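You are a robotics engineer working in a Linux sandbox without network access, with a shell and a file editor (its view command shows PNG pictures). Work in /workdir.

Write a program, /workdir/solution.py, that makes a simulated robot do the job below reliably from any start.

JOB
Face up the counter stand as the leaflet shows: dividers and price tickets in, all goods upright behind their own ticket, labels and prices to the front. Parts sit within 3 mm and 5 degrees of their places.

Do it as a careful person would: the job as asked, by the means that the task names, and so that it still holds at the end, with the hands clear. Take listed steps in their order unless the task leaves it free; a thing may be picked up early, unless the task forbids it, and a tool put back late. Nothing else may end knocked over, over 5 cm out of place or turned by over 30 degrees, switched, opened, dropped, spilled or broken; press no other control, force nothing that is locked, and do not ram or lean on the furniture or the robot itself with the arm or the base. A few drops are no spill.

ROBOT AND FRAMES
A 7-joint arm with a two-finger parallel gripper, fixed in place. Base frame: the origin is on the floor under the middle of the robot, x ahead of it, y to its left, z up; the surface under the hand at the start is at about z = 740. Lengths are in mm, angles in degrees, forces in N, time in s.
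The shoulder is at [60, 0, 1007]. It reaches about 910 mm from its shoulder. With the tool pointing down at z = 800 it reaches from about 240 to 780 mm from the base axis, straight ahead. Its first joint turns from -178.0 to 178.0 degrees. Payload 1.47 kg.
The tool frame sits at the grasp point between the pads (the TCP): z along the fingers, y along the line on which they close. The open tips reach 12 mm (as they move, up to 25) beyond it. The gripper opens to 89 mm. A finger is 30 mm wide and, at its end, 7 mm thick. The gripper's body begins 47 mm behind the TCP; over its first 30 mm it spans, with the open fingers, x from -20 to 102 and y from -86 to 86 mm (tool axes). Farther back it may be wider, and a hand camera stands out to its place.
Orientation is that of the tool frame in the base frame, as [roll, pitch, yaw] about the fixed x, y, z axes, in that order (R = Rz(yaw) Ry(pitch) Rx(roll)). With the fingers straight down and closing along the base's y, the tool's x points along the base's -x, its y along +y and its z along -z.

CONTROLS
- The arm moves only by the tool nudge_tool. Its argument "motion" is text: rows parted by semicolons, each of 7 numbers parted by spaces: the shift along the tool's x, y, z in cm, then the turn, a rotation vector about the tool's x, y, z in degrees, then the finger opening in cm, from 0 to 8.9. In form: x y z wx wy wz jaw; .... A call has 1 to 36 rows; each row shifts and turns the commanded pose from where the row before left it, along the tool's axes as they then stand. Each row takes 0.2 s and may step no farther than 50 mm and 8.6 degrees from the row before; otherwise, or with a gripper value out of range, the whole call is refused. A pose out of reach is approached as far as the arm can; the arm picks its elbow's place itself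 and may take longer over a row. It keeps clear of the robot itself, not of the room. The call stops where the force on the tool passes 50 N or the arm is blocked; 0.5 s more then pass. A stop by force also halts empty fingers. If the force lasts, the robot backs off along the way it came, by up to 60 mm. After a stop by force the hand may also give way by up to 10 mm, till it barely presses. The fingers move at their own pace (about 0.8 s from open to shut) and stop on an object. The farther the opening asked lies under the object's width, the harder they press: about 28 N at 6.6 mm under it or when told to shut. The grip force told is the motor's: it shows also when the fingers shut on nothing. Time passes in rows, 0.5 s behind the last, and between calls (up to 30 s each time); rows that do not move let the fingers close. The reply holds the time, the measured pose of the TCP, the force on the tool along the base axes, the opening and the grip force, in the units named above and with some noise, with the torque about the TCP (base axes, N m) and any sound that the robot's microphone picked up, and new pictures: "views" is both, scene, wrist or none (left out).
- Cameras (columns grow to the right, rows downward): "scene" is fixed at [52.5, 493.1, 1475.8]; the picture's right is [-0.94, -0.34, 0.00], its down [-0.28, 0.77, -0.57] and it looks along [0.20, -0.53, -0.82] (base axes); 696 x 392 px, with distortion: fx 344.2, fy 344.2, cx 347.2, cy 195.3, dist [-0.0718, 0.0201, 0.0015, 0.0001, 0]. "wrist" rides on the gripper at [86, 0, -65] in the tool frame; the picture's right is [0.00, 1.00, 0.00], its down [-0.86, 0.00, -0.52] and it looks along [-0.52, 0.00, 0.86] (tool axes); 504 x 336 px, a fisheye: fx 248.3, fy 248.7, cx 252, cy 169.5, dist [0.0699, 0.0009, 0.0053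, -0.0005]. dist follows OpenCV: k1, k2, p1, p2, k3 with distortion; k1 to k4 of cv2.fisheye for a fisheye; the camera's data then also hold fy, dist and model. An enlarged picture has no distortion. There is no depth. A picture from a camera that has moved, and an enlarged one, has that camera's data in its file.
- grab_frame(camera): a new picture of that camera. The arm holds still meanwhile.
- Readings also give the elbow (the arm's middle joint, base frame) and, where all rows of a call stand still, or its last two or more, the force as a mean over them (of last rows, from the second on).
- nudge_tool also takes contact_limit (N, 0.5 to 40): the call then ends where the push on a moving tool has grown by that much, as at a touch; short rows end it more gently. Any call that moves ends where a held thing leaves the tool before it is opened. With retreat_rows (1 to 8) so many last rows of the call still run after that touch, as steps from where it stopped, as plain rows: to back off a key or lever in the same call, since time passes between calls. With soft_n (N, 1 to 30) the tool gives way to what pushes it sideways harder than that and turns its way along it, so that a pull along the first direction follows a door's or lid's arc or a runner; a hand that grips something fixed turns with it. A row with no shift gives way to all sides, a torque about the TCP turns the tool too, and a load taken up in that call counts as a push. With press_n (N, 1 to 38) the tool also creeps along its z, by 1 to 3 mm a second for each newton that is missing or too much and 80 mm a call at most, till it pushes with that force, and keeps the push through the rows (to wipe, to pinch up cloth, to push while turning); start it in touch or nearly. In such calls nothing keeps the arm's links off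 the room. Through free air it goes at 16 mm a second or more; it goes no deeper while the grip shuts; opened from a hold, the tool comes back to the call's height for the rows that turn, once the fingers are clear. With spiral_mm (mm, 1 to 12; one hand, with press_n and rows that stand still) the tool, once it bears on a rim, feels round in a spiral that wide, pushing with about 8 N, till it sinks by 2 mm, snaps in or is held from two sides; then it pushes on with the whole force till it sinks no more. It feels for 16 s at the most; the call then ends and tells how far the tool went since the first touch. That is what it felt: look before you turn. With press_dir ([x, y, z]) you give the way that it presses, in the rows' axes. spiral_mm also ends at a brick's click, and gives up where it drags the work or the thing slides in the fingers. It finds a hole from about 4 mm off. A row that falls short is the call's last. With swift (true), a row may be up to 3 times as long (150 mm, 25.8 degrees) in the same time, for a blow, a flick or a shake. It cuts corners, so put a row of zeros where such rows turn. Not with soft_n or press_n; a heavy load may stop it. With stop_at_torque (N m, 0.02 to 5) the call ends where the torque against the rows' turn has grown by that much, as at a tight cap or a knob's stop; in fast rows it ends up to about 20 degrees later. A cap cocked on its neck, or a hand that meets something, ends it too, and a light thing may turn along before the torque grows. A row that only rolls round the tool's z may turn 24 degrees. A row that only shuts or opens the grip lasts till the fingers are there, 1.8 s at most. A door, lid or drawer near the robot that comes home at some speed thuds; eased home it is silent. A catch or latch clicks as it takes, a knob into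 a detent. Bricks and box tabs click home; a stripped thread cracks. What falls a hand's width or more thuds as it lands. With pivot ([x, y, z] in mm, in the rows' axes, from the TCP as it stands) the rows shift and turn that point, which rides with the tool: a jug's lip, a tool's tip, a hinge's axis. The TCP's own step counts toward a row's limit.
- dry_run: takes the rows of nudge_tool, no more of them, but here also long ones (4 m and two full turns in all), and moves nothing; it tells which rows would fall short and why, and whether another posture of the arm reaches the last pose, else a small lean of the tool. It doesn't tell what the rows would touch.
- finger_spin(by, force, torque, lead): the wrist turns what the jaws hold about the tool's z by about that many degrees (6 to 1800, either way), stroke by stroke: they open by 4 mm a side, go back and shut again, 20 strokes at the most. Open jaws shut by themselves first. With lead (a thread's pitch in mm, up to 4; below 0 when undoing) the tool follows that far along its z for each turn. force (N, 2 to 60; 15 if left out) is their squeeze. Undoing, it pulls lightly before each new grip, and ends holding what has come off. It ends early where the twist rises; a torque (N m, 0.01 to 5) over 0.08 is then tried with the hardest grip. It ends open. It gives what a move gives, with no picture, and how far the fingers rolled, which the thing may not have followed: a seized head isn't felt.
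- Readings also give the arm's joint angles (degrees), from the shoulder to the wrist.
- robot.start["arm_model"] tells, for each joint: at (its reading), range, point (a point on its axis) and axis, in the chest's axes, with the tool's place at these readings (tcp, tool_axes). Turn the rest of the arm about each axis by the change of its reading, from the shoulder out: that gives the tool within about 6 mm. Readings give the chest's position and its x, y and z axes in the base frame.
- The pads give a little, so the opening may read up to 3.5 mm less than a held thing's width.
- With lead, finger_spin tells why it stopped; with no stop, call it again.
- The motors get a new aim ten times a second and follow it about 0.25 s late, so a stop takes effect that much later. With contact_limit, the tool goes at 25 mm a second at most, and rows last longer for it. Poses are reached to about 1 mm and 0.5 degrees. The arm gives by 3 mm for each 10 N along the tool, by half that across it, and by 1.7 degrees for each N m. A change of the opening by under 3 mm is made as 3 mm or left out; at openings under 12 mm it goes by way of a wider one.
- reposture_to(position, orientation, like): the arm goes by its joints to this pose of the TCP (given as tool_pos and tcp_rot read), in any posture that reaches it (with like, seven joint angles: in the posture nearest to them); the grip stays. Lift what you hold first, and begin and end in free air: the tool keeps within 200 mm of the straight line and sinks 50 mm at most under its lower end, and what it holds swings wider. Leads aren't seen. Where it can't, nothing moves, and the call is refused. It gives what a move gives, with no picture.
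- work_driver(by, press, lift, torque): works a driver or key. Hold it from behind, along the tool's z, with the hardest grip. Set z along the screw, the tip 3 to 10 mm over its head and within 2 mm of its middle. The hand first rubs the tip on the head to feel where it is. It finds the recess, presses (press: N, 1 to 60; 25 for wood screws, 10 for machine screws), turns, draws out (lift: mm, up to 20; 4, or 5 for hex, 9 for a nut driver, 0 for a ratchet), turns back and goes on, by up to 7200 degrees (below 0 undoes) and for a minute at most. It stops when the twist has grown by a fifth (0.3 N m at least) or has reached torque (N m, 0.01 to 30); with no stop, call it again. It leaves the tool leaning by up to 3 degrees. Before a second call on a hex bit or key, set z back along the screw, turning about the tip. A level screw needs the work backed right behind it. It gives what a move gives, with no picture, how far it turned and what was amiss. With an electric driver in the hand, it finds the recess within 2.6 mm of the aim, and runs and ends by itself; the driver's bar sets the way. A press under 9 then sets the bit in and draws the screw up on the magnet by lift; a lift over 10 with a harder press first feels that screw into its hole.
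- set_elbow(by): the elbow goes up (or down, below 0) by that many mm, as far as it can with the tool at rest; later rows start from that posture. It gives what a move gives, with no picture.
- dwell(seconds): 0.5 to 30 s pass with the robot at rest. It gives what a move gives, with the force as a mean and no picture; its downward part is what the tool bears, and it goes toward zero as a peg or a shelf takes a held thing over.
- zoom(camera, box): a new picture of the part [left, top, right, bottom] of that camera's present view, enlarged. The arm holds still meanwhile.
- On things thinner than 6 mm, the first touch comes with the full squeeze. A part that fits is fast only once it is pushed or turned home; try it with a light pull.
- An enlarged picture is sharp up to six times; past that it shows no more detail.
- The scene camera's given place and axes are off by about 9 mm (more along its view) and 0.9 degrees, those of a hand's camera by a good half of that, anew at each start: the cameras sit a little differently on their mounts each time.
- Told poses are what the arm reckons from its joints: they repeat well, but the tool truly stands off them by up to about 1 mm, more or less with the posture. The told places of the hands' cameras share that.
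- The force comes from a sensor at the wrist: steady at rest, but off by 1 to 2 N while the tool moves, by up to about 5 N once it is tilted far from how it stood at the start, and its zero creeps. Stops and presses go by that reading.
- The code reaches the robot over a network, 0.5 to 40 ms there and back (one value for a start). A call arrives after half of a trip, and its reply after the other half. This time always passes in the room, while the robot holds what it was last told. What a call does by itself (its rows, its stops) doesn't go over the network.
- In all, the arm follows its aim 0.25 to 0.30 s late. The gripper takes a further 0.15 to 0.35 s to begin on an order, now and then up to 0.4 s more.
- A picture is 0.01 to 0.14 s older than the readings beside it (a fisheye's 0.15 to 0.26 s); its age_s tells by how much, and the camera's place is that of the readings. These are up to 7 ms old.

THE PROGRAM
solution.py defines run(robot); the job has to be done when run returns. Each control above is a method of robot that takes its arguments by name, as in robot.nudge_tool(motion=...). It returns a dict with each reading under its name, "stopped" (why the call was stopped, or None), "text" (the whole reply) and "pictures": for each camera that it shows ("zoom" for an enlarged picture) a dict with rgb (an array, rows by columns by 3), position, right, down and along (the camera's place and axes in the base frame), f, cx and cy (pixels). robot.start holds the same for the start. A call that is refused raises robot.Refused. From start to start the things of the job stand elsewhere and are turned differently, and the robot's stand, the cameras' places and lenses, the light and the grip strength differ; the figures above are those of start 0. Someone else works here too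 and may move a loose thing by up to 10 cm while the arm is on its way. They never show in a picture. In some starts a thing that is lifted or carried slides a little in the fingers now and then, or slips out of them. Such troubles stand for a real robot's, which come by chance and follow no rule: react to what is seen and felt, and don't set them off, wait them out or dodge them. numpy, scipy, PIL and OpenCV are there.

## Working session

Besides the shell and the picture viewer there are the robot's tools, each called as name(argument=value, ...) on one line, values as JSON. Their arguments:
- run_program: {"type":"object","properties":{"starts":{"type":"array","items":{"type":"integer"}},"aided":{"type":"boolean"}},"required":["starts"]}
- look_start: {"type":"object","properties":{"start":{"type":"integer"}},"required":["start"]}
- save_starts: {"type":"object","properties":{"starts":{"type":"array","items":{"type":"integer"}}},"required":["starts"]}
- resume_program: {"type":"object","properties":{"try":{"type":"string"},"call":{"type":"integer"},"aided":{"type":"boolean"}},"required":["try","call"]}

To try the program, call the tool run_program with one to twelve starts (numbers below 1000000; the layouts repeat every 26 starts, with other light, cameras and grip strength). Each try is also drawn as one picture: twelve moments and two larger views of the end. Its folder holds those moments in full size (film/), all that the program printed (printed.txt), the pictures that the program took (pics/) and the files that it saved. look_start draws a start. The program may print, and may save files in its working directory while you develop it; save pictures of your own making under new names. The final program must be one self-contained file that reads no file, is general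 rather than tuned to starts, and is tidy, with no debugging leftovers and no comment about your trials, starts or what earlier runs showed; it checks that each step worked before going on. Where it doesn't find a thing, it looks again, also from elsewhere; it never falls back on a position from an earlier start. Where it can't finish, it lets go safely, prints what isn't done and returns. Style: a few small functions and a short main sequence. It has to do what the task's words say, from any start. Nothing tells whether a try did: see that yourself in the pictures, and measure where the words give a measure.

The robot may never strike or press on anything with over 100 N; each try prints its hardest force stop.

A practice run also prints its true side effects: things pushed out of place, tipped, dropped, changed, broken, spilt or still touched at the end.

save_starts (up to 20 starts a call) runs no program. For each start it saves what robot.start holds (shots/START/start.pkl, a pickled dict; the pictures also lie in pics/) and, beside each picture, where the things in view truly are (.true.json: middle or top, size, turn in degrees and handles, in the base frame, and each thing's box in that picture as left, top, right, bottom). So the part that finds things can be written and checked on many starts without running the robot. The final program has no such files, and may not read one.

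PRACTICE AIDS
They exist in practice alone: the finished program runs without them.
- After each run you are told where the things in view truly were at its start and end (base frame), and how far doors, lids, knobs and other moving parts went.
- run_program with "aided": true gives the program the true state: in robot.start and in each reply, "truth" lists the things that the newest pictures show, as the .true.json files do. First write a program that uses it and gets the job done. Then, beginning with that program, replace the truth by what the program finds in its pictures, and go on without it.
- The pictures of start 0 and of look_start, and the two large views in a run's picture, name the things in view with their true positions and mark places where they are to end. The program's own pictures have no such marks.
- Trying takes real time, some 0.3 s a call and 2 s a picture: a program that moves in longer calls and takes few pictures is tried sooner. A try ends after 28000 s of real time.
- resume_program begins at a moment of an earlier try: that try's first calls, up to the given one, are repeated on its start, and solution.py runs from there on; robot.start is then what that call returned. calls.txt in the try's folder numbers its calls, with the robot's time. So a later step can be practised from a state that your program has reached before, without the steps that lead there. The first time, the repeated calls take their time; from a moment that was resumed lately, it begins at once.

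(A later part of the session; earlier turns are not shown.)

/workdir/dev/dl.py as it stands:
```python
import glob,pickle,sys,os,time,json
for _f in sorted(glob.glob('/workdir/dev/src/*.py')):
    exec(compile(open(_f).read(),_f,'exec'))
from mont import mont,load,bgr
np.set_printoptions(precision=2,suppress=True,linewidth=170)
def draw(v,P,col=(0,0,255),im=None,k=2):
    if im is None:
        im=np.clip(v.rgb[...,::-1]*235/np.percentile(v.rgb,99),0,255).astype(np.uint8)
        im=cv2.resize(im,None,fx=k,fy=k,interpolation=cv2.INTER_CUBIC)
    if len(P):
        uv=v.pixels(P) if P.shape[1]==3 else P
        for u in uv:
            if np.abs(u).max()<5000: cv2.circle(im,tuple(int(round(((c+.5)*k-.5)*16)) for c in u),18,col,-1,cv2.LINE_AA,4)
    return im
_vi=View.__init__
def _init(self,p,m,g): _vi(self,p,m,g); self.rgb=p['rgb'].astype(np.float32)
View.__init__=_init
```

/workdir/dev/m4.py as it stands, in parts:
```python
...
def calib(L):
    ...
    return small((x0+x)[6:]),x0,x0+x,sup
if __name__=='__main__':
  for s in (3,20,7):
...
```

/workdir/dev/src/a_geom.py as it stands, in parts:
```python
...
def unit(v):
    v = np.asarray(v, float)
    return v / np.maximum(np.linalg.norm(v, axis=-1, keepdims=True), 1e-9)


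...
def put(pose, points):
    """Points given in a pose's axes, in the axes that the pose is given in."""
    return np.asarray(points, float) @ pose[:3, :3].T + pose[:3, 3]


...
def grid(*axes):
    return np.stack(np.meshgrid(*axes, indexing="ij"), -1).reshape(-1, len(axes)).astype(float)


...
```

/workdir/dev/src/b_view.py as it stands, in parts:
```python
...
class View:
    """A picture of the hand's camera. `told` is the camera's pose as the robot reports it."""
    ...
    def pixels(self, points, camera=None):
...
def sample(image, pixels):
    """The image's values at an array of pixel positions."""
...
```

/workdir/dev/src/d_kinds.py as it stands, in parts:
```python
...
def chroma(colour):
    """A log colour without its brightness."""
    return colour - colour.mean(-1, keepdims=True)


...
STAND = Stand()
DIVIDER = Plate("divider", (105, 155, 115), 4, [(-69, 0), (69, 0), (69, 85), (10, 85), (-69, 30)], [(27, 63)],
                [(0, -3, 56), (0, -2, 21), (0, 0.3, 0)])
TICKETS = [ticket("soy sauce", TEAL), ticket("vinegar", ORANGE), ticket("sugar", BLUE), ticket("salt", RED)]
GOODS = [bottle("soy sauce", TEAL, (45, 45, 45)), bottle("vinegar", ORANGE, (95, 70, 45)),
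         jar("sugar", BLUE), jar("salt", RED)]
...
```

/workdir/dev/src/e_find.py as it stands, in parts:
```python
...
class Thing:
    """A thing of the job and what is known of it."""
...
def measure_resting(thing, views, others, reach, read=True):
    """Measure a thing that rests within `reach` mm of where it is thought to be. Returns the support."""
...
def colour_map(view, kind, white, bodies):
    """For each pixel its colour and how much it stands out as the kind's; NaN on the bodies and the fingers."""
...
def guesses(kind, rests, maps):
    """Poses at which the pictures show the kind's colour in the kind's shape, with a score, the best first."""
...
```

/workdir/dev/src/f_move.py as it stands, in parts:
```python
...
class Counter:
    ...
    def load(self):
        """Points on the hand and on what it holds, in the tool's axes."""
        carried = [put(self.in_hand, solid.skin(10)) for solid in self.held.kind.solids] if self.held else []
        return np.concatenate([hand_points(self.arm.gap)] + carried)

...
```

View /workdir/dev/a.png

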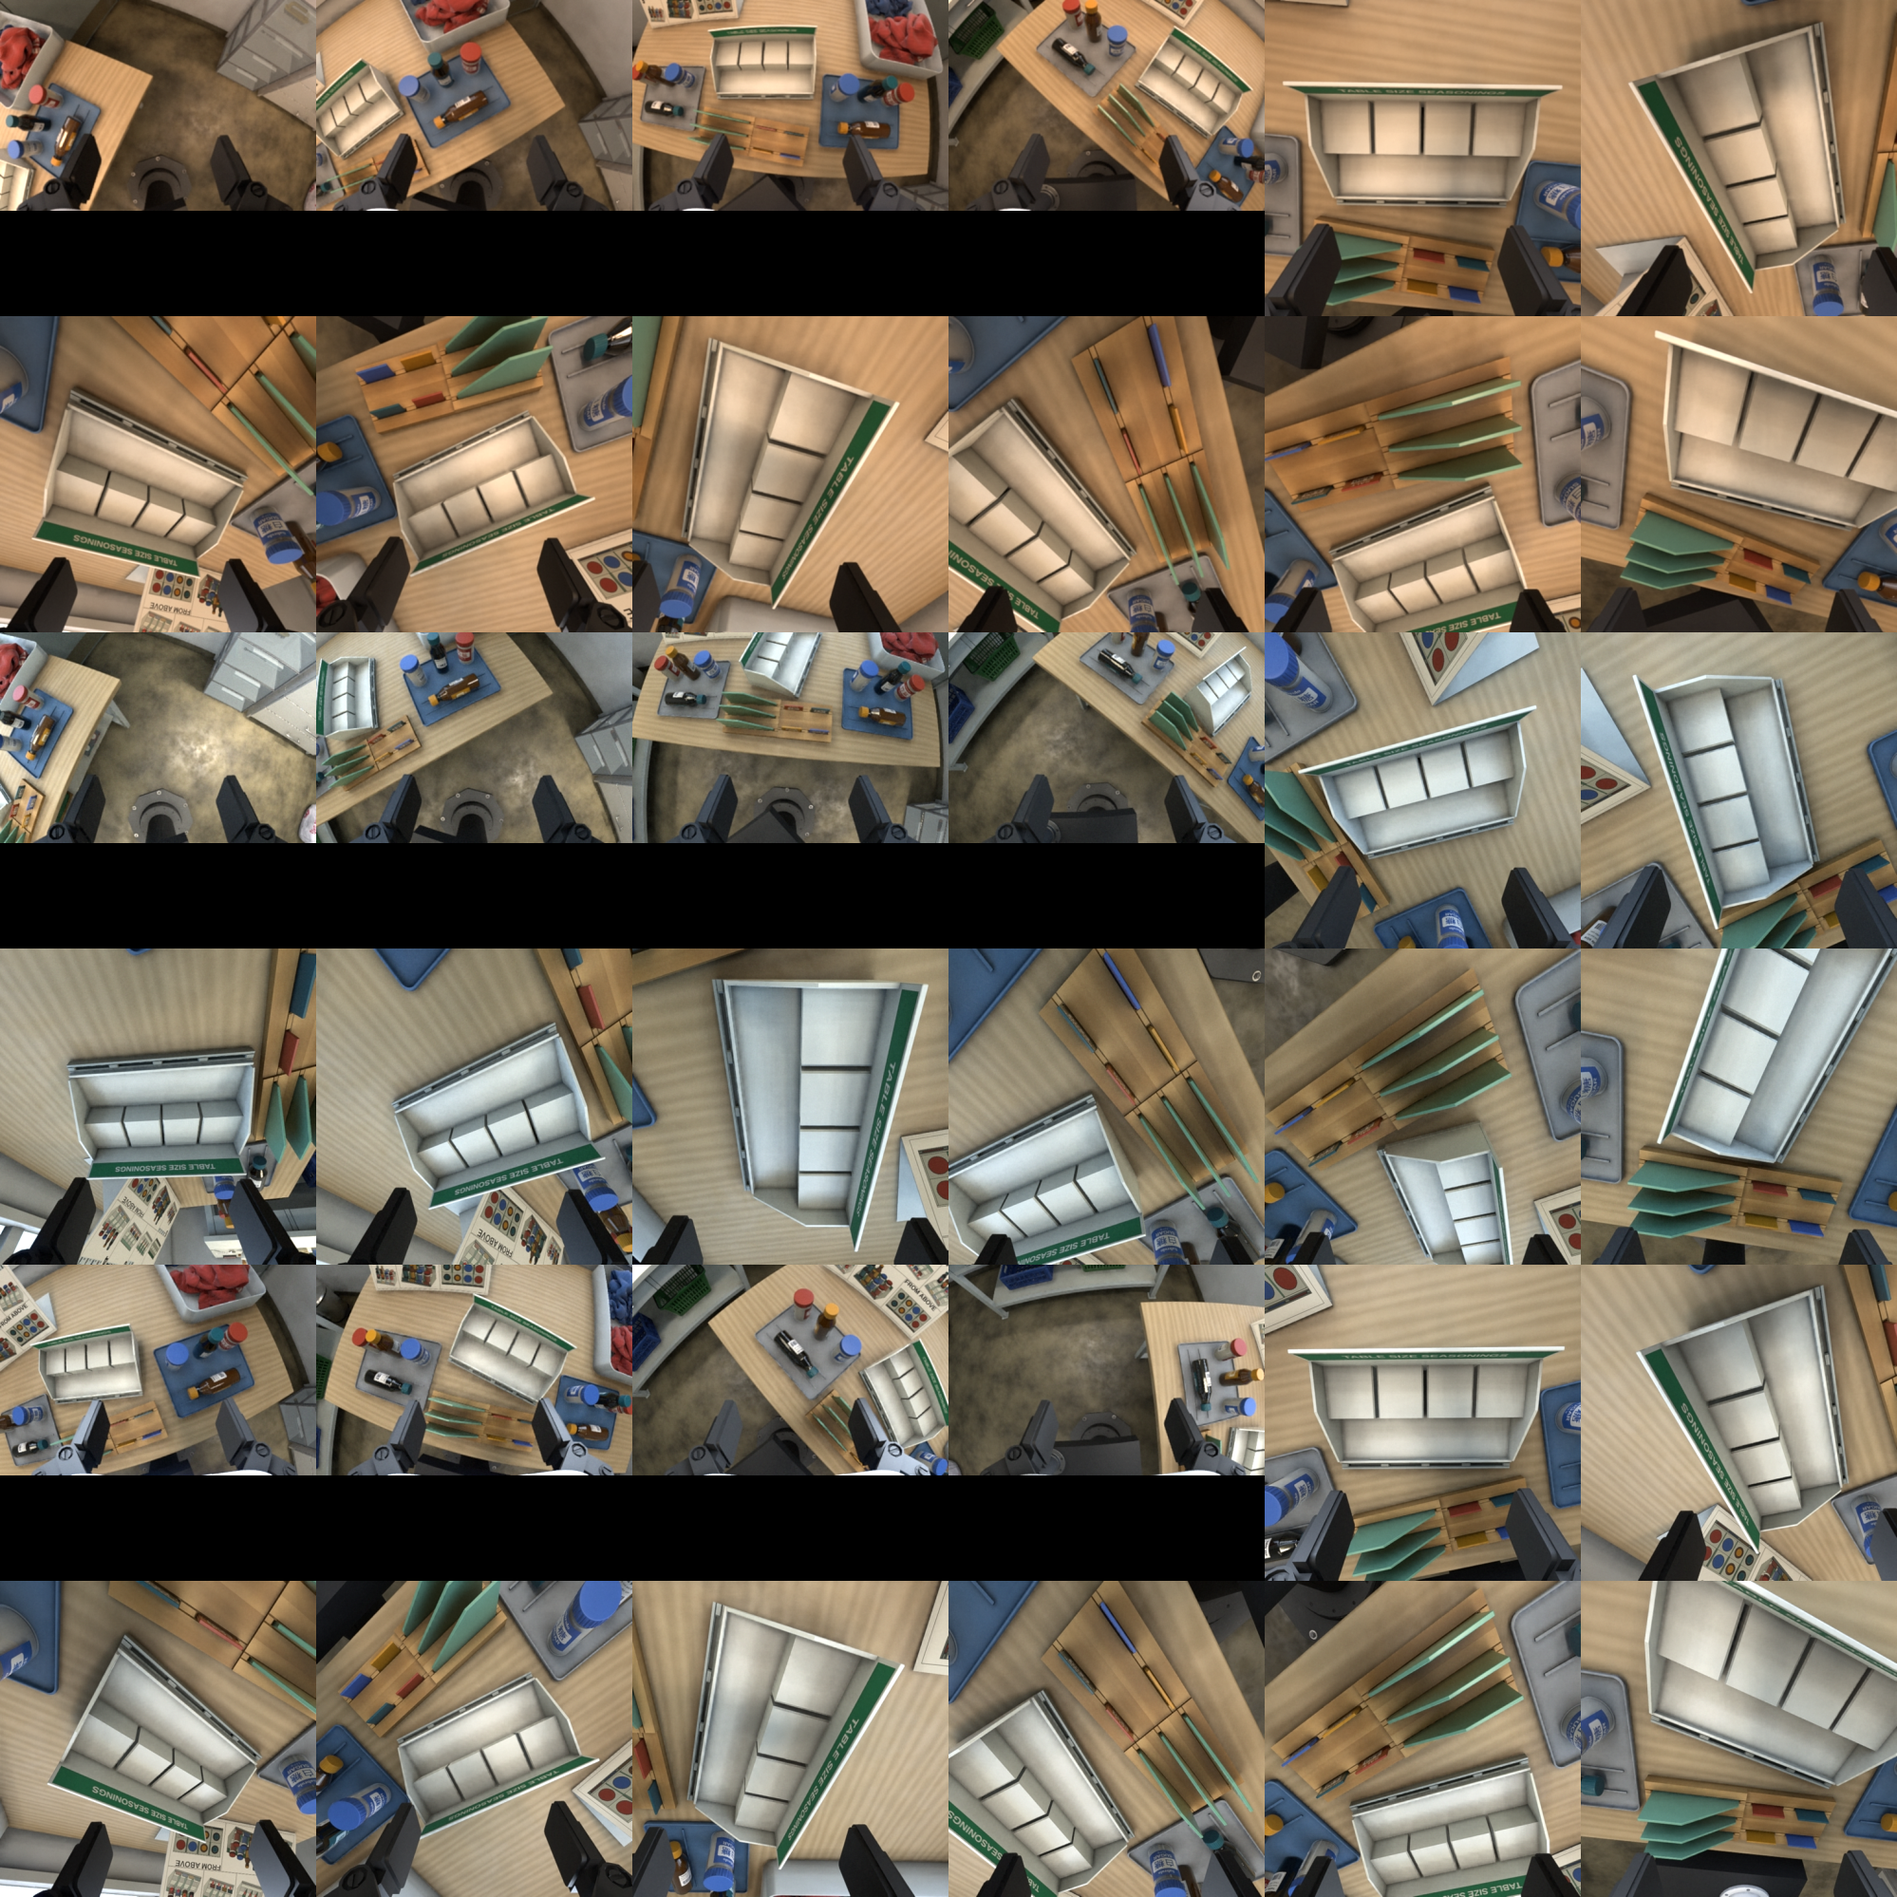

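```bash
cd /workdir/dev; cat > t_find.py <<'EOF'
from dl import *
import m4
KINDS=[(STAND,1)]+[(k,2) for k in GOODS[::-1]]+[(DIVIDER,3)]+[(k,1) for k in TICKETS]
def truths(L):
    T=[]
    for p in L:
        for t in p['truth'] or []:
            if not any(t['name']==u['name'] and np.linalg.norm(np.subtract(t['centre'],u['centre']))<10 for u in T): T.append(t)
    return T
def match(kind,T):
    w=kind.name.split(); return [t for t in T if all(x in t['name'] for x in w)]
def centre(th):
    P=np.concatenate([s.hull.points for s in th.kind.solids]); return put(th.pose,(P.min(0)+P.max(0))/2)
def report(kind,n,V,T,white,known):
    t0=time.time()
    alike = [thing.body for thing in known if unit(chroma(thing.kind.colour)) @ unit(chroma(kind.colour)) > 0.93]
    maps=[(v,colour_map(v,kind,white,alike)) for v in V]
    G=list(itertools.islice(guesses(kind,kind.rests[:1] if 'jar' in kind.name else kind.rests,maps),5+3*n)); t1=time.time(); s=''; best={}
    for sc,g in G:
        th=Thing(kind,g); sup=measure_resting(th,V,[k.body for k in known],8,read=False); tt=match(kind,T)
        d=[np.linalg.norm(centre(th)-t['centre']) for t in tt]; j=int(np.argmin(d))
        s+=f' {sc*100:.0f}/{sup*100:.0f}'+('' if th.upright else 'L')+(f'[{j}:{d[j]:.0f}]' if d[j]<15 else '')
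        if d[j]<15 and sc*sup**2>best.get(j,(0,))[0]: best[j]=(sc*sup**2,th)
    known+=[b[1] for b in best.values()]
    print(f'{kind.name[:12]:12s} {t1-t0:.0f}+{time.time()-t1:.0f}s',s)
if __name__=='__main__':
  for s in map(int,sys.argv[1:]):
    L=load(13,s); M,_,x,sup=m4.calib(L); print('---',s,x,sup); T=truths(L); known=[]
    W=lambda *tags:[View(p,M,89) for p in L if p['tag'] in tags]
    white=np.zeros(3)
    for kind,n in KINDS:
        report(kind,n,W('close','cal') if isinstance(kind,Plate) else W('survey'),T,white,known)
        if kind is STAND:
            P=put(known[0].pose,np.r_[grid(range(-120,121,10),(20,40,60),[56]),grid(range(-120,121,10),(-40,-20),[6])])
            white=chroma(np.median(np.concatenate([sample(v.log,v.pixels(P)) for v in W('cal')]),0)); print(white)
EOF
(python t_find.py 14 2 4 > o1.txt 2>&1 &) ; OMP_NUM_THREADS=1 python t_find.py 21 7 20 > o2.txt 2>&1; sleep 8; cat o1.txt o2.txt
```

```text
--- 14 [ 0.28 -0.77 -0.06 -0.09 -0.03 -0.32  1.16  2.2  -4.11  0.12  0.07 -0.41] 0.8907180546995559
stand        0+0s 
Traceback (most recent call last):
  File "/workdir/dev/t_find.py", line 34, in <module>
    P=put(known[0].pose,np.r_[grid(range(-120,121,10),(20,40,60),[56]),grid(range(-120,121,10),(-40,-20),[6])])
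          ~~~~~^^^
IndexError: list index out of range
--- 21 [ 0.41 -0.47 -0.12 -0.11 -0.02 -0.81 -2.84  0.55  9.19 -0.41 -0.46  0.64] 0.9407418540816398
stand        1+1s  64/30 50/83[0:1] 48/39 43/23 41/45 40/50 40/44 40/36
[ 0.    0.03 -0.03]
salt jar     0+1s  56/87[1:4] 53/96 43/96 42/59 42/55 37/56 35/43 35/34 34/45 34/42 34/45
sugar jar    0+1s  67/66[1:5] 67/75[0:4] 32/47 31/54 31/46 30/45[1:12] 29/53[1:15] 29/63 27/43 27/40 26/41
vinegar bott 1+1s  72/65L[1:4] 59/72L[1:3] 58/65L 54/59[0:7] 52/64L 50/51 50/70L 49/68L 48/69L 48/64L 48/59L
soy sauce bo 1+1s  57/51[1:5] 53/60L[0:3] 48/51[1:7] 46/58L[0:10] 45/63L 37/61L 37/60L 36/63L 35/48L 35/51L 35/65L
divider      1+1s  29/17 29/14 28/7 28/1 28/5 27/6 27/35 27/14 26/12 26/9 26/8 26/3 25/7 25/0
soy sauce ti 0+1s  48/79[0:2] 41/80[0:2] 30/30[0:11] 25/35 25/45 25/36 24/37 23/38
vinegar tick 1+1s  71/71[0:2] 58/69[0:2] 51/37 49/73 46/60 44/44[0:8] 42/35[0:13] 42/41
sugar ticket 1+1s  68/73[0:1] 56/48 56/73[0:1] 53/37 52/82 52/42 51/40 51/67
salt ticket  1+1s  69/82[0:1] 64/81[0:1] 60/25 55/47 55/37 55/11 55/43 53/39
--- 7 [-0.93 -0.22 -1.25 -0.1   0.02  0.34  1.34 -5.35  2.86 -0.24  0.2   0.11] 0.8916070340393165
stand        0+2s  35/83[0:1] 25/23 22/18 22/29 22/14 20/12 19/15 18/17
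[ 0.05  0.04 -0.09]
salt jar     0+1s  61/72[0:8] 60/87[1:3] 41/41 38/32 37/40 36/33 34/27 33/34 31/28 31/37 30/37
sugar jar    0+1s  74/83[0:2] 71/73[1:2] 37/58 37/36[1:14] 36/65 36/57 32/51 31/57 30/65 30/49 29/28[1:8]
vinegar bott 1+1s  72/83L[1:1] 65/60[0:5] 55/45L 54/70L[1:10] 53/63L 53/60L 52/41L 52/58L 50/55L 49/56L 47/68L
soy sauce bo 0+1s  61/66L[0:5] 61/45[1:3] 51/63L 51/62L 43/53L 43/54L 41/54L 40/62L 39/45L 39/66L[0:15] 39/51L
divider      1+1s  25/0 25/16 25/0 24/8 23/0 23/16 23/6 23/74[2:2] 22/7 22/0 22/10 21/6 21/7 21/2
soy sauce ti 0+1s  40/59[0:3] 38/39 35/45[0:3] 27/29[0:3] 26/29[0:9] 26/40 25/32 25/17
vinegar tick 1+1s  71/78[0:3] 56/76[0:2] 55/49 55/45 50/44 50/0 46/44 43/31[0:15]
sugar ticket 1+1s  69/66[0:2] 63/51 63/43 61/29 59/30 58/65[0:2] 55/45 52/24
salt ticket  0+1s  67/76[0:2] 64/50 64/46 57/71[0:2] 47/36 47/48 47/43 46/36
--- 20 [-0.61  1.47 -0.88 -0.03  0.01 -0.18 -3.05 -0.57 -6.98 -0.82 -0.32  0.6 ] 0.9245308439089245
stand        0+1s  51/90[0:3] 30/15 30/20 28/17 28/18 28/9 27/10 25/12
[ 0.02  0.02 -0.04]
salt jar     0+1s  63/71[0:4] 57/77[1:5] 42/56 39/53 38/30 35/34 32/27 32/46 32/35 31/31 30/47
sugar jar    0+1s  78/89[0:3] 59/81[1:4] 39/64 37/46 36/39 35/55 34/37[1:13] 34/38[0:11] 32/56 32/28 32/47
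vinegar bott 2+1s  64/84L[1:9] 61/73[0:5] 51/71L 48/49L 45/65L[1:5] 45/57L 45/50L 44/73L 44/44L 42/35 42/55L
soy sauce bo 0+1s  65/71[1:7] 62/57L[0:2] 47/67L 46/62L 46/47L 43/66L 42/15[1:10] 42/35L 42/52L 40/59L[0:11] 39/44L
divider      1+1s  31/32 30/6 30/0 29/85[2:2] 29/0 29/0 29/0 29/12 29/3 28/9 28/1 27/0 26/0 25/0
soy sauce ti 0+1s  38/54[0:3] 35/50[0:3] 30/56 27/24 26/52 23/31 23/26 22/26
vinegar tick 1+1s  66/71[0:3] 53/38 51/34 50/70[0:3] 48/42 42/29[0:13] 42/46[0:5] 40/31[0:11]
sugar ticket 1+1s  70/68[0:3] 61/21 57/31 55/68[0:3] 55/31 53/40 53/26 51/49
salt ticket  0+1s  65/53 64/40 57/90[0:3] 56/53 55/74 54/90[0:3] 53/53 47/40
```

```bash
cd /workdir; ls; ls dev dev/src runs; cat dev/src/a_geom.py dev/src/b_view.py
```

```text
dev
pics
runs
shots
solution.py
start0
dev:
a.png
b.png
base.py
dl.py
m1.py
m2.py
m3.py
m4.py
m5.py
m6.py
m7.py
m8.py
m_scene0.png
m_wrist0.png
m_wrist1.png
mont.py
o1.txt
o2.txt
rec.py
src
src_old
t_find.py
t_map.py
tab.py
truth.json
x1.py
x2.py
x3.py
x4.py
x5.py
x6.py
x7.py

dev/src:
a_geom.py
b_view.py
c_arm.py
d_kinds.py
e_find.py
f_move.py

runs:
002_start1
004_start4
005_start4
006_start4
007_start4
008_start8
009_start8
010_start8
011_start2
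011_start3
012_start20
012_start3
012_start7
013_start14
013_start2
013_start20
013_start21
013_start4
013_start7
import collections
import functools
import itertools

import cv2
import numpy as np
from scipy import ndimage, optimize, spatial
from scipy.spatial.transform import Rotation

# ---------------------------------------------------------------- geometry

X, Y, Z = np.eye(3)


def unit(v):
    v = np.asarray(v, float)
    return v / np.maximum(np.linalg.norm(v, axis=-1, keepdims=True), 1e-9)


def frame(origin=(0, 0, 0), axes=None):
    pose = np.eye(4)
    pose[:3, 3] = origin
    if axes is not None:
        pose[:3, :3] = axes
    return pose


def turn(axis, degrees):
    return frame(axes=cv2.Rodrigues(np.radians(degrees) * np.asarray(axis, float))[0])


def flat(x, y, z, yaw):
    return frame((x, y, z)) @ turn(Z, yaw)


def small(step):
    """The pose for a shift (mm) and a rotation vector (degrees)."""
    return frame(step[:3], cv2.Rodrigues(np.radians(step[3:6]))[0])


def inverse(pose):
    return frame(-pose[:3, :3].T @ pose[:3, 3], pose[:3, :3].T)


def step_between(a, b):
    """The shift and rotation vector, in the axes of pose a, that lead to pose b."""
    change = inverse(a) @ b
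    return np.r_[change[:3, 3], Rotation.from_matrix(change[:3, :3]).as_rotvec(degrees=True)]


def apart(a, b):
    """Distance (mm) and angle (degrees) between two poses."""
    step = step_between(a, b)
    return np.linalg.norm(step[:3]), np.linalg.norm(step[3:])


def put(pose, points):
    """Points given in a pose's axes, in the axes that the pose is given in."""
    return np.asarray(points, float) @ pose[:3, :3].T + pose[:3, 3]


def put_each(poses, points):
    return points @ poses[:, :3, :3].transpose(0, 2, 1) + poses[:, None, :3, 3]


def heading(vector):
    return np.degrees(np.arctan2(vector[1], vector[0]))


def toward(degrees):
    angle = np.radians(degrees)
    return np.stack([np.cos(angle), np.sin(angle), 0 * angle], -1)


def wrap(degrees):
    return (degrees + 180) % 360 - 180


def grid(*axes):
    return np.stack(np.meshgrid(*axes, indexing="ij"), -1).reshape(-1, len(axes)).astype(float)


def row_of_points(a, b, *extras):
    """Rows for points from a to b: the place, the direction from a to b, and the extras."""
    a, b = np.asarray(a, float), np.asarray(b, float)
    count = int(np.clip(np.linalg.norm(b - a) ** 0.7, 1, 24))
    points = a + np.outer((np.arange(count) + 0.75) / (count + 0.5), b - a)
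    return np.c_[points, np.tile(np.concatenate([unit(b - a), *extras]), (count, 1))]


class Solid:
    """A convex body, given by its corners."""

    def __init__(self, corners):
        hull = spatial.ConvexHull(np.asarray(corners, float))
        self.triangles = hull.points[hull.simplices]
        self.planes = np.unique(hull.equations.round(5), axis=0)
        self.hull = hull

    def rims(self):
        """Rows for points along the edges: place, direction, and the normals of the two faces that meet."""
        rows, normals = [], self.hull.equations[:, :3]
        for face, (corners, neighbours) in enumerate(zip(self.triangles, self.hull.neighbors)):
            for k, other in enumerate(neighbours):
                if other > face and normals[face] @ normals[other] < 0.9999:
                    rows.append(row_of_points(corners[k - 1], corners[k - 2], normals[face], normals[other]))
        return np.concatenate(rows)

    @functools.cache
    def skin(self, spacing):
        """Points spread over the surface."""
        points = []
        for corners in self.triangles:
            steps = int(np.ptp(corners, axis=0).max() / spacing * 1.5) + 1
            mix = grid(range(steps + 1), range(steps + 1)) / steps
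            points.append(np.c_[mix, 1 - mix.sum(1)][mix.sum(1) < 1.001] @ corners)
        points = np.concatenate([self.triangles.reshape(-1, 3)] + points)
        return points[np.unique((points / spacing).round(), axis=0, return_index=True)[1]]

    def depth(self, points):
        """How far the points lie outside of the body (below zero: inside)."""
        return (points @ self.planes[:, :3].T + self.planes[:, 3]).max(-1)

    def hides(self, points, eye, grow):
        """Whether the body, grown by a margin, stands between each point and the eye."""
        start = points @ self.planes[:, :3].T + self.planes[:, 3] - grow
        end = self.planes[:, :3] @ eye + self.planes[:, 3] - grow
        cross = start / np.where(np.abs(start - end) < 1e-9, 1e-9, start - end)
        enter = np.where((start > 0) & (end <= 0), cross, 0).max(1)
        leave = np.where((start <= 0) & (end > 0), cross, 1).min(1)
        return (enter < leave) & ~((start > 0) & (end > 0)).any(1)


def box(xs, ys, zs):
    return Solid(grid(xs, ys, zs))


def slab(xs, outline):
    """A prism along x with an outline of (y, z) corners."""
    return Solid([(x, y, z) for x in xs for y, z in outline])


def lathe(outline, step=20):
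    """A convex body of revolution about z with an outline of (radius, z) corners."""
    return Solid([r * way + z * Z for r, z in outline for way in toward(np.arange(0, 360, step))])


def clearance(points, bodies):
    """For each set of points, its least distance (up to 40 mm) from the (pose, solids) bodies."""
    least = np.full(points.shape[:-1], 40.0)
    for pose, solids in bodies:
        local = put(inverse(pose), points)
        corners = np.concatenate([solid.triangles.reshape(-1, 3) for solid in solids])
        near = ((local > corners.min(0) - 40) & (local < corners.max(0) + 40)).all(-1)
        for solid in solids if near.any() else ():
            least[near] = np.minimum(least[near], solid.depth(local[near]))
    return least.min(-1)
# ---------------------------------------------------------------- pictures

CAMERA = frame((86.2, -0.2, -64.4), np.c_[Y, unit((-0.8558, 0, -0.5173)), unit((-0.5173, 0, 0.8558))])


class View:
    """A picture of the hand's camera. `told` is the camera's pose as the robot reports it."""

    def __init__(self, picture, mount, gap):
        rgb = picture["rgb"].astype(np.float32)
        self.log = np.log(cv2.GaussianBlur(rgb, (0, 0), 0.7) + 0.06 * rgb.mean() + 1)
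        self.size = np.array(rgb.shape[1::-1])
        self.f = np.array([picture["f"], picture.get("fy", picture["f"])])
        self.centre = np.array([picture["cx"], picture["cy"]])
        self.dist = picture.get("dist")
        axes = Rotation.from_matrix(np.c_[picture["right"], picture["down"], picture["along"]])
        self.told = frame(picture["position"], axes.as_matrix())
        self.tool = self.told @ inverse(CAMERA)
        self.camera = self.told @ mount
        self.gap = gap

    @property
    def eye(self):
        return self.camera[:3, 3]

    def pixels(self, points, camera=None):
        local = put(inverse(self.camera if camera is None else camera), points)
        if self.dist is None:
            return local[..., :2] / np.maximum(local[..., 2:], 1e-3) * self.f + self.centre
        radius = np.linalg.norm(local[..., :2], axis=-1, keepdims=True) + 1e-9
        angle = np.minimum(np.arctan2(radius, local[..., 2:]), 1.6)
        bent = angle * np.polyval([*self.dist[::-1], 1], angle ** 2)
        return local[..., :2] / radius * bent * self.f + self.centre

    def inside(self, pixels, border=2):
        return ((pixels >= border) & (pixels <= self.size - 1 - border)).all(-1)

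    def px_per_mm(self, points):
        return self.f[0] / np.linalg.norm(points - self.eye, axis=-1)


def sample(image, pixels):
    """The image's values at an array of pixel positions."""
    rows = pixels.reshape(-1, 2).astype(np.float32)
    padded = np.zeros((-(-len(rows) // 1024) * 1024 or 1024, 2), np.float32)
    padded[:len(rows)] = rows
    values = cv2.remap(image, padded.reshape(-1, 1024, 2), None, cv2.INTER_LINEAR,
                       borderMode=cv2.BORDER_REPLICATE)
    return values.reshape(len(padded), -1)[:len(rows)].reshape(pixels.shape[:-1] + image.shape[2:])


def hidden(points, eye, bodies, grow):
    """Which points are out of sight behind any of the (pose, solids) bodies."""
    near = points + unit(eye - points) * 0.7
    out = np.zeros(len(points), bool)
    for pose, solids in bodies:
        back = inverse(pose)
        local, local_eye = put(back, near), put(back, eye)
        for solid in solids:
            out |= solid.hides(local, local_eye, grow)
    return out


# ---------------------------------------------------------------- fitting models to edges
# An edge point is a row of 12 numbers: its place, the edge's direction, a direction across the edge,
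# and how the colour changes that way (zeros where any change will do).

ANY, LIGHTER, DARKER = np.zeros(3), np.ones(3), -np.ones(3)


def edge(a, b, across, change):
    return row_of_points(a, b, across, unit(change))


def outline(solid, eye, change, creases=True):
    """The edges that a convex solid shows; `change` is the colour's change outward at its silhouette."""
    rims = solid.rims
    first, second = (((eye - rims[:, :3]) * rims[:, k:k + 3]).sum(1) > 0 for k in (6, 9))
    sharp = creases & ((rims[:, 6:9] * rims[:, 9:]).sum(1) < 0.9)
    rows = np.c_[rims[:, :6], unit(rims[:, 6:9] + rims[:, 9:]), np.outer(first != second, unit(change))]
    return rows[(first != second) | (first & sharp)]


def mirrored(edges):
    return np.r_[edges, edges * np.r_[np.tile([-1, 1, 1], 3), np.ones(3)]]


def edge_strength(view, pixels, normal, offsets, change):
    """How strongly the picture shows each edge at offsets (pixels) along its normal."""
    line = pixels[:, None] + offsets[..., None] * normal[:, None]
    along = normal[:, None, ::-1] * (1, -1)
    half = np.maximum(offsets[:, 1] - offsets[:, 0], 1.0)[:, None, None] * normal[:, None]
    slope = np.mean([sample(view.log, line + half + k * along) - sample(view.log, line - half + k * along)
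                     for k in (-3, -1, 1, 3)], 0)
    signed = (slope * change[:, None]).sum(2)
    return np.where(change.any(1)[:, None], signed, np.linalg.norm(slope, axis=2)) * view.inside(line, 3)


def probe(view, edges, pose, nudged, reach):
    """Look across the edges, `reach` mm each way.

    Returns for each edge point the offsets looked at (mm), the edge's strength there,
    and how far the edge shifts when the pose changes to each of the nudged ones."""
    points = put(pose, edges[:, :3])
    pixels, scale = view.pixels(points), view.px_per_mm(points)[:, None]
    normal = unit(view.pixels(put(pose, edges[:, :3] + 0.2 * edges[:, 3:6])) - pixels)[:, ::-1] * (1, -1)
    across = view.pixels(put(pose, edges[:, :3] + 0.2 * edges[:, 6:9])) - pixels
    normal *= np.where((normal * across).sum(1) < 0, -1, 1)[:, None]
    offsets = np.maximum(reach, 2 / scale) * np.linspace(-1, 1, 41)
    shifts = ((view.pixels(put_each(nudged, edges[:, :3])) - pixels) * normal).sum(2).T / scale
    return offsets, edge_strength(view, pixels, normal, offsets * scale, edges[:, 9:]), shifts


def vote(offsets, strength, slopes, spread, reach):
    """Of many steps tried, the one that lays the most edges on edges of the picture."""
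    sizes = np.minimum(spread, 0.8 * reach / (np.percentile(np.abs(slopes), 80, axis=0) + 1e-6))
    tries = np.random.default_rng(0).uniform(-1, 1, (5000, len(sizes)))
    merit = ndimage.maximum_filter1d(np.sqrt(np.clip(strength - 0.03, 0, 0.3)), 3, axis=1)
    merit = np.pad(ndimage.gaussian_filter1d(merit, 1.0, axis=1), ((0, 0), (1, 1)), "mean")
    rows = np.arange(0, len(slopes), len(slopes) // 400 + 1)
    index = np.clip((tries * sizes) @ slopes[rows].T / offsets[rows, -1] * 20 + 21.5, 0, 42).astype(int)
    return sizes * tries[(merit[rows, index].mean(1) * (1 - 0.1 * (tries ** 2).mean(1))).argmax()]


def peaks(offsets, strength):
    """The offset of the likeliest edge in each row, and a weight from 0 to 1."""
    inner = strength[:, 1:-1]
    tops = (inner >= strength[:, :-2]) & (inner > strength[:, 2:]) & (inner > 0.04)
    merit = tops * np.sqrt(np.abs(inner)) * (1 - 0.5 * np.linspace(-1, 1, inner.shape[1]) ** 2)
    rows, best = np.arange(len(inner)), merit.argmax(1) + 1
    before, here, after = (strength[rows, best + k] for k in (-1, 0, 1))
    between = np.clip(0.5 * (before - after) / np.minimum(before + after - 2 * here, -1e-6), -0.5, 0.5)
    return offsets[rows, best] + between * offsets[:, -1] / 20, np.clip(here / 0.2, 0, 1) * tops.any(1)


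def settle(miss, weight, slopes, state, spread, scale):
    """The step that best takes up the misses (mm), heeding outliers little and the spread of each unknown."""
    trust = min(1.0, 150 / max(weight.sum(), 1)) / 0.3 ** 2
    step = np.zeros(len(state))
    for _ in range(6):
        pull = trust * weight / (1 + ((miss - slopes @ step) / scale) ** 2)
        normal = slopes.T @ (slopes * pull[:, None]) + np.diag((spread / 2) ** -2.0)
        step = np.linalg.solve(normal, slopes.T @ (pull * miss) - state / (spread / 2) ** 2)
    return step


def align(edges_in, views, poses_for, spread, reach):
    """Fit unknowns, each within about its spread, so that a model's edges lie on those of the pictures.

    poses_for(unknowns) gives the model's pose for each view and edges_in(view, pose) its edges in sight.
    Returns the unknowns, and the share of the edges that bear out the worse of the first two."""
    spread, state = np.asarray(spread, float), np.zeros(len(spread))
    for reach in [r for r in (reach, reach / 2.5) if r > 2.5] + [2.5, 1.5, 1.0, 0.8]:
        nudged = np.array([poses_for(state + 0.01 * d) for d in np.eye(len(state))])
        probes = [probe(view, edges, pose, nudged[:, i], reach)
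                  for i, (view, pose) in enumerate(zip(views, poses_for(state)))
                  if len(edges := edges_in(view, pose))]
        if sum(len(found[0]) for found in probes) < 12:
            return state, 0.0
        offsets, strength, shifts = map(np.concatenate, zip(*probes))
        miss, weight = peaks(offsets, strength)
        if reach > 2.5:
            state = state + vote(offsets, strength, shifts / 0.01, spread, reach)
        else:
            state = state + settle(miss, weight, shifts / 0.01, state, spread, offsets[:, -1] / 4)
    found = (weight > 0.25) & (np.abs(miss) < offsets[:, -1] * 0.6)
    bearing = shifts[:, :2] ** 2 + 1e-7
    return state, (found @ bearing / bearing.sum(0)).min()
```

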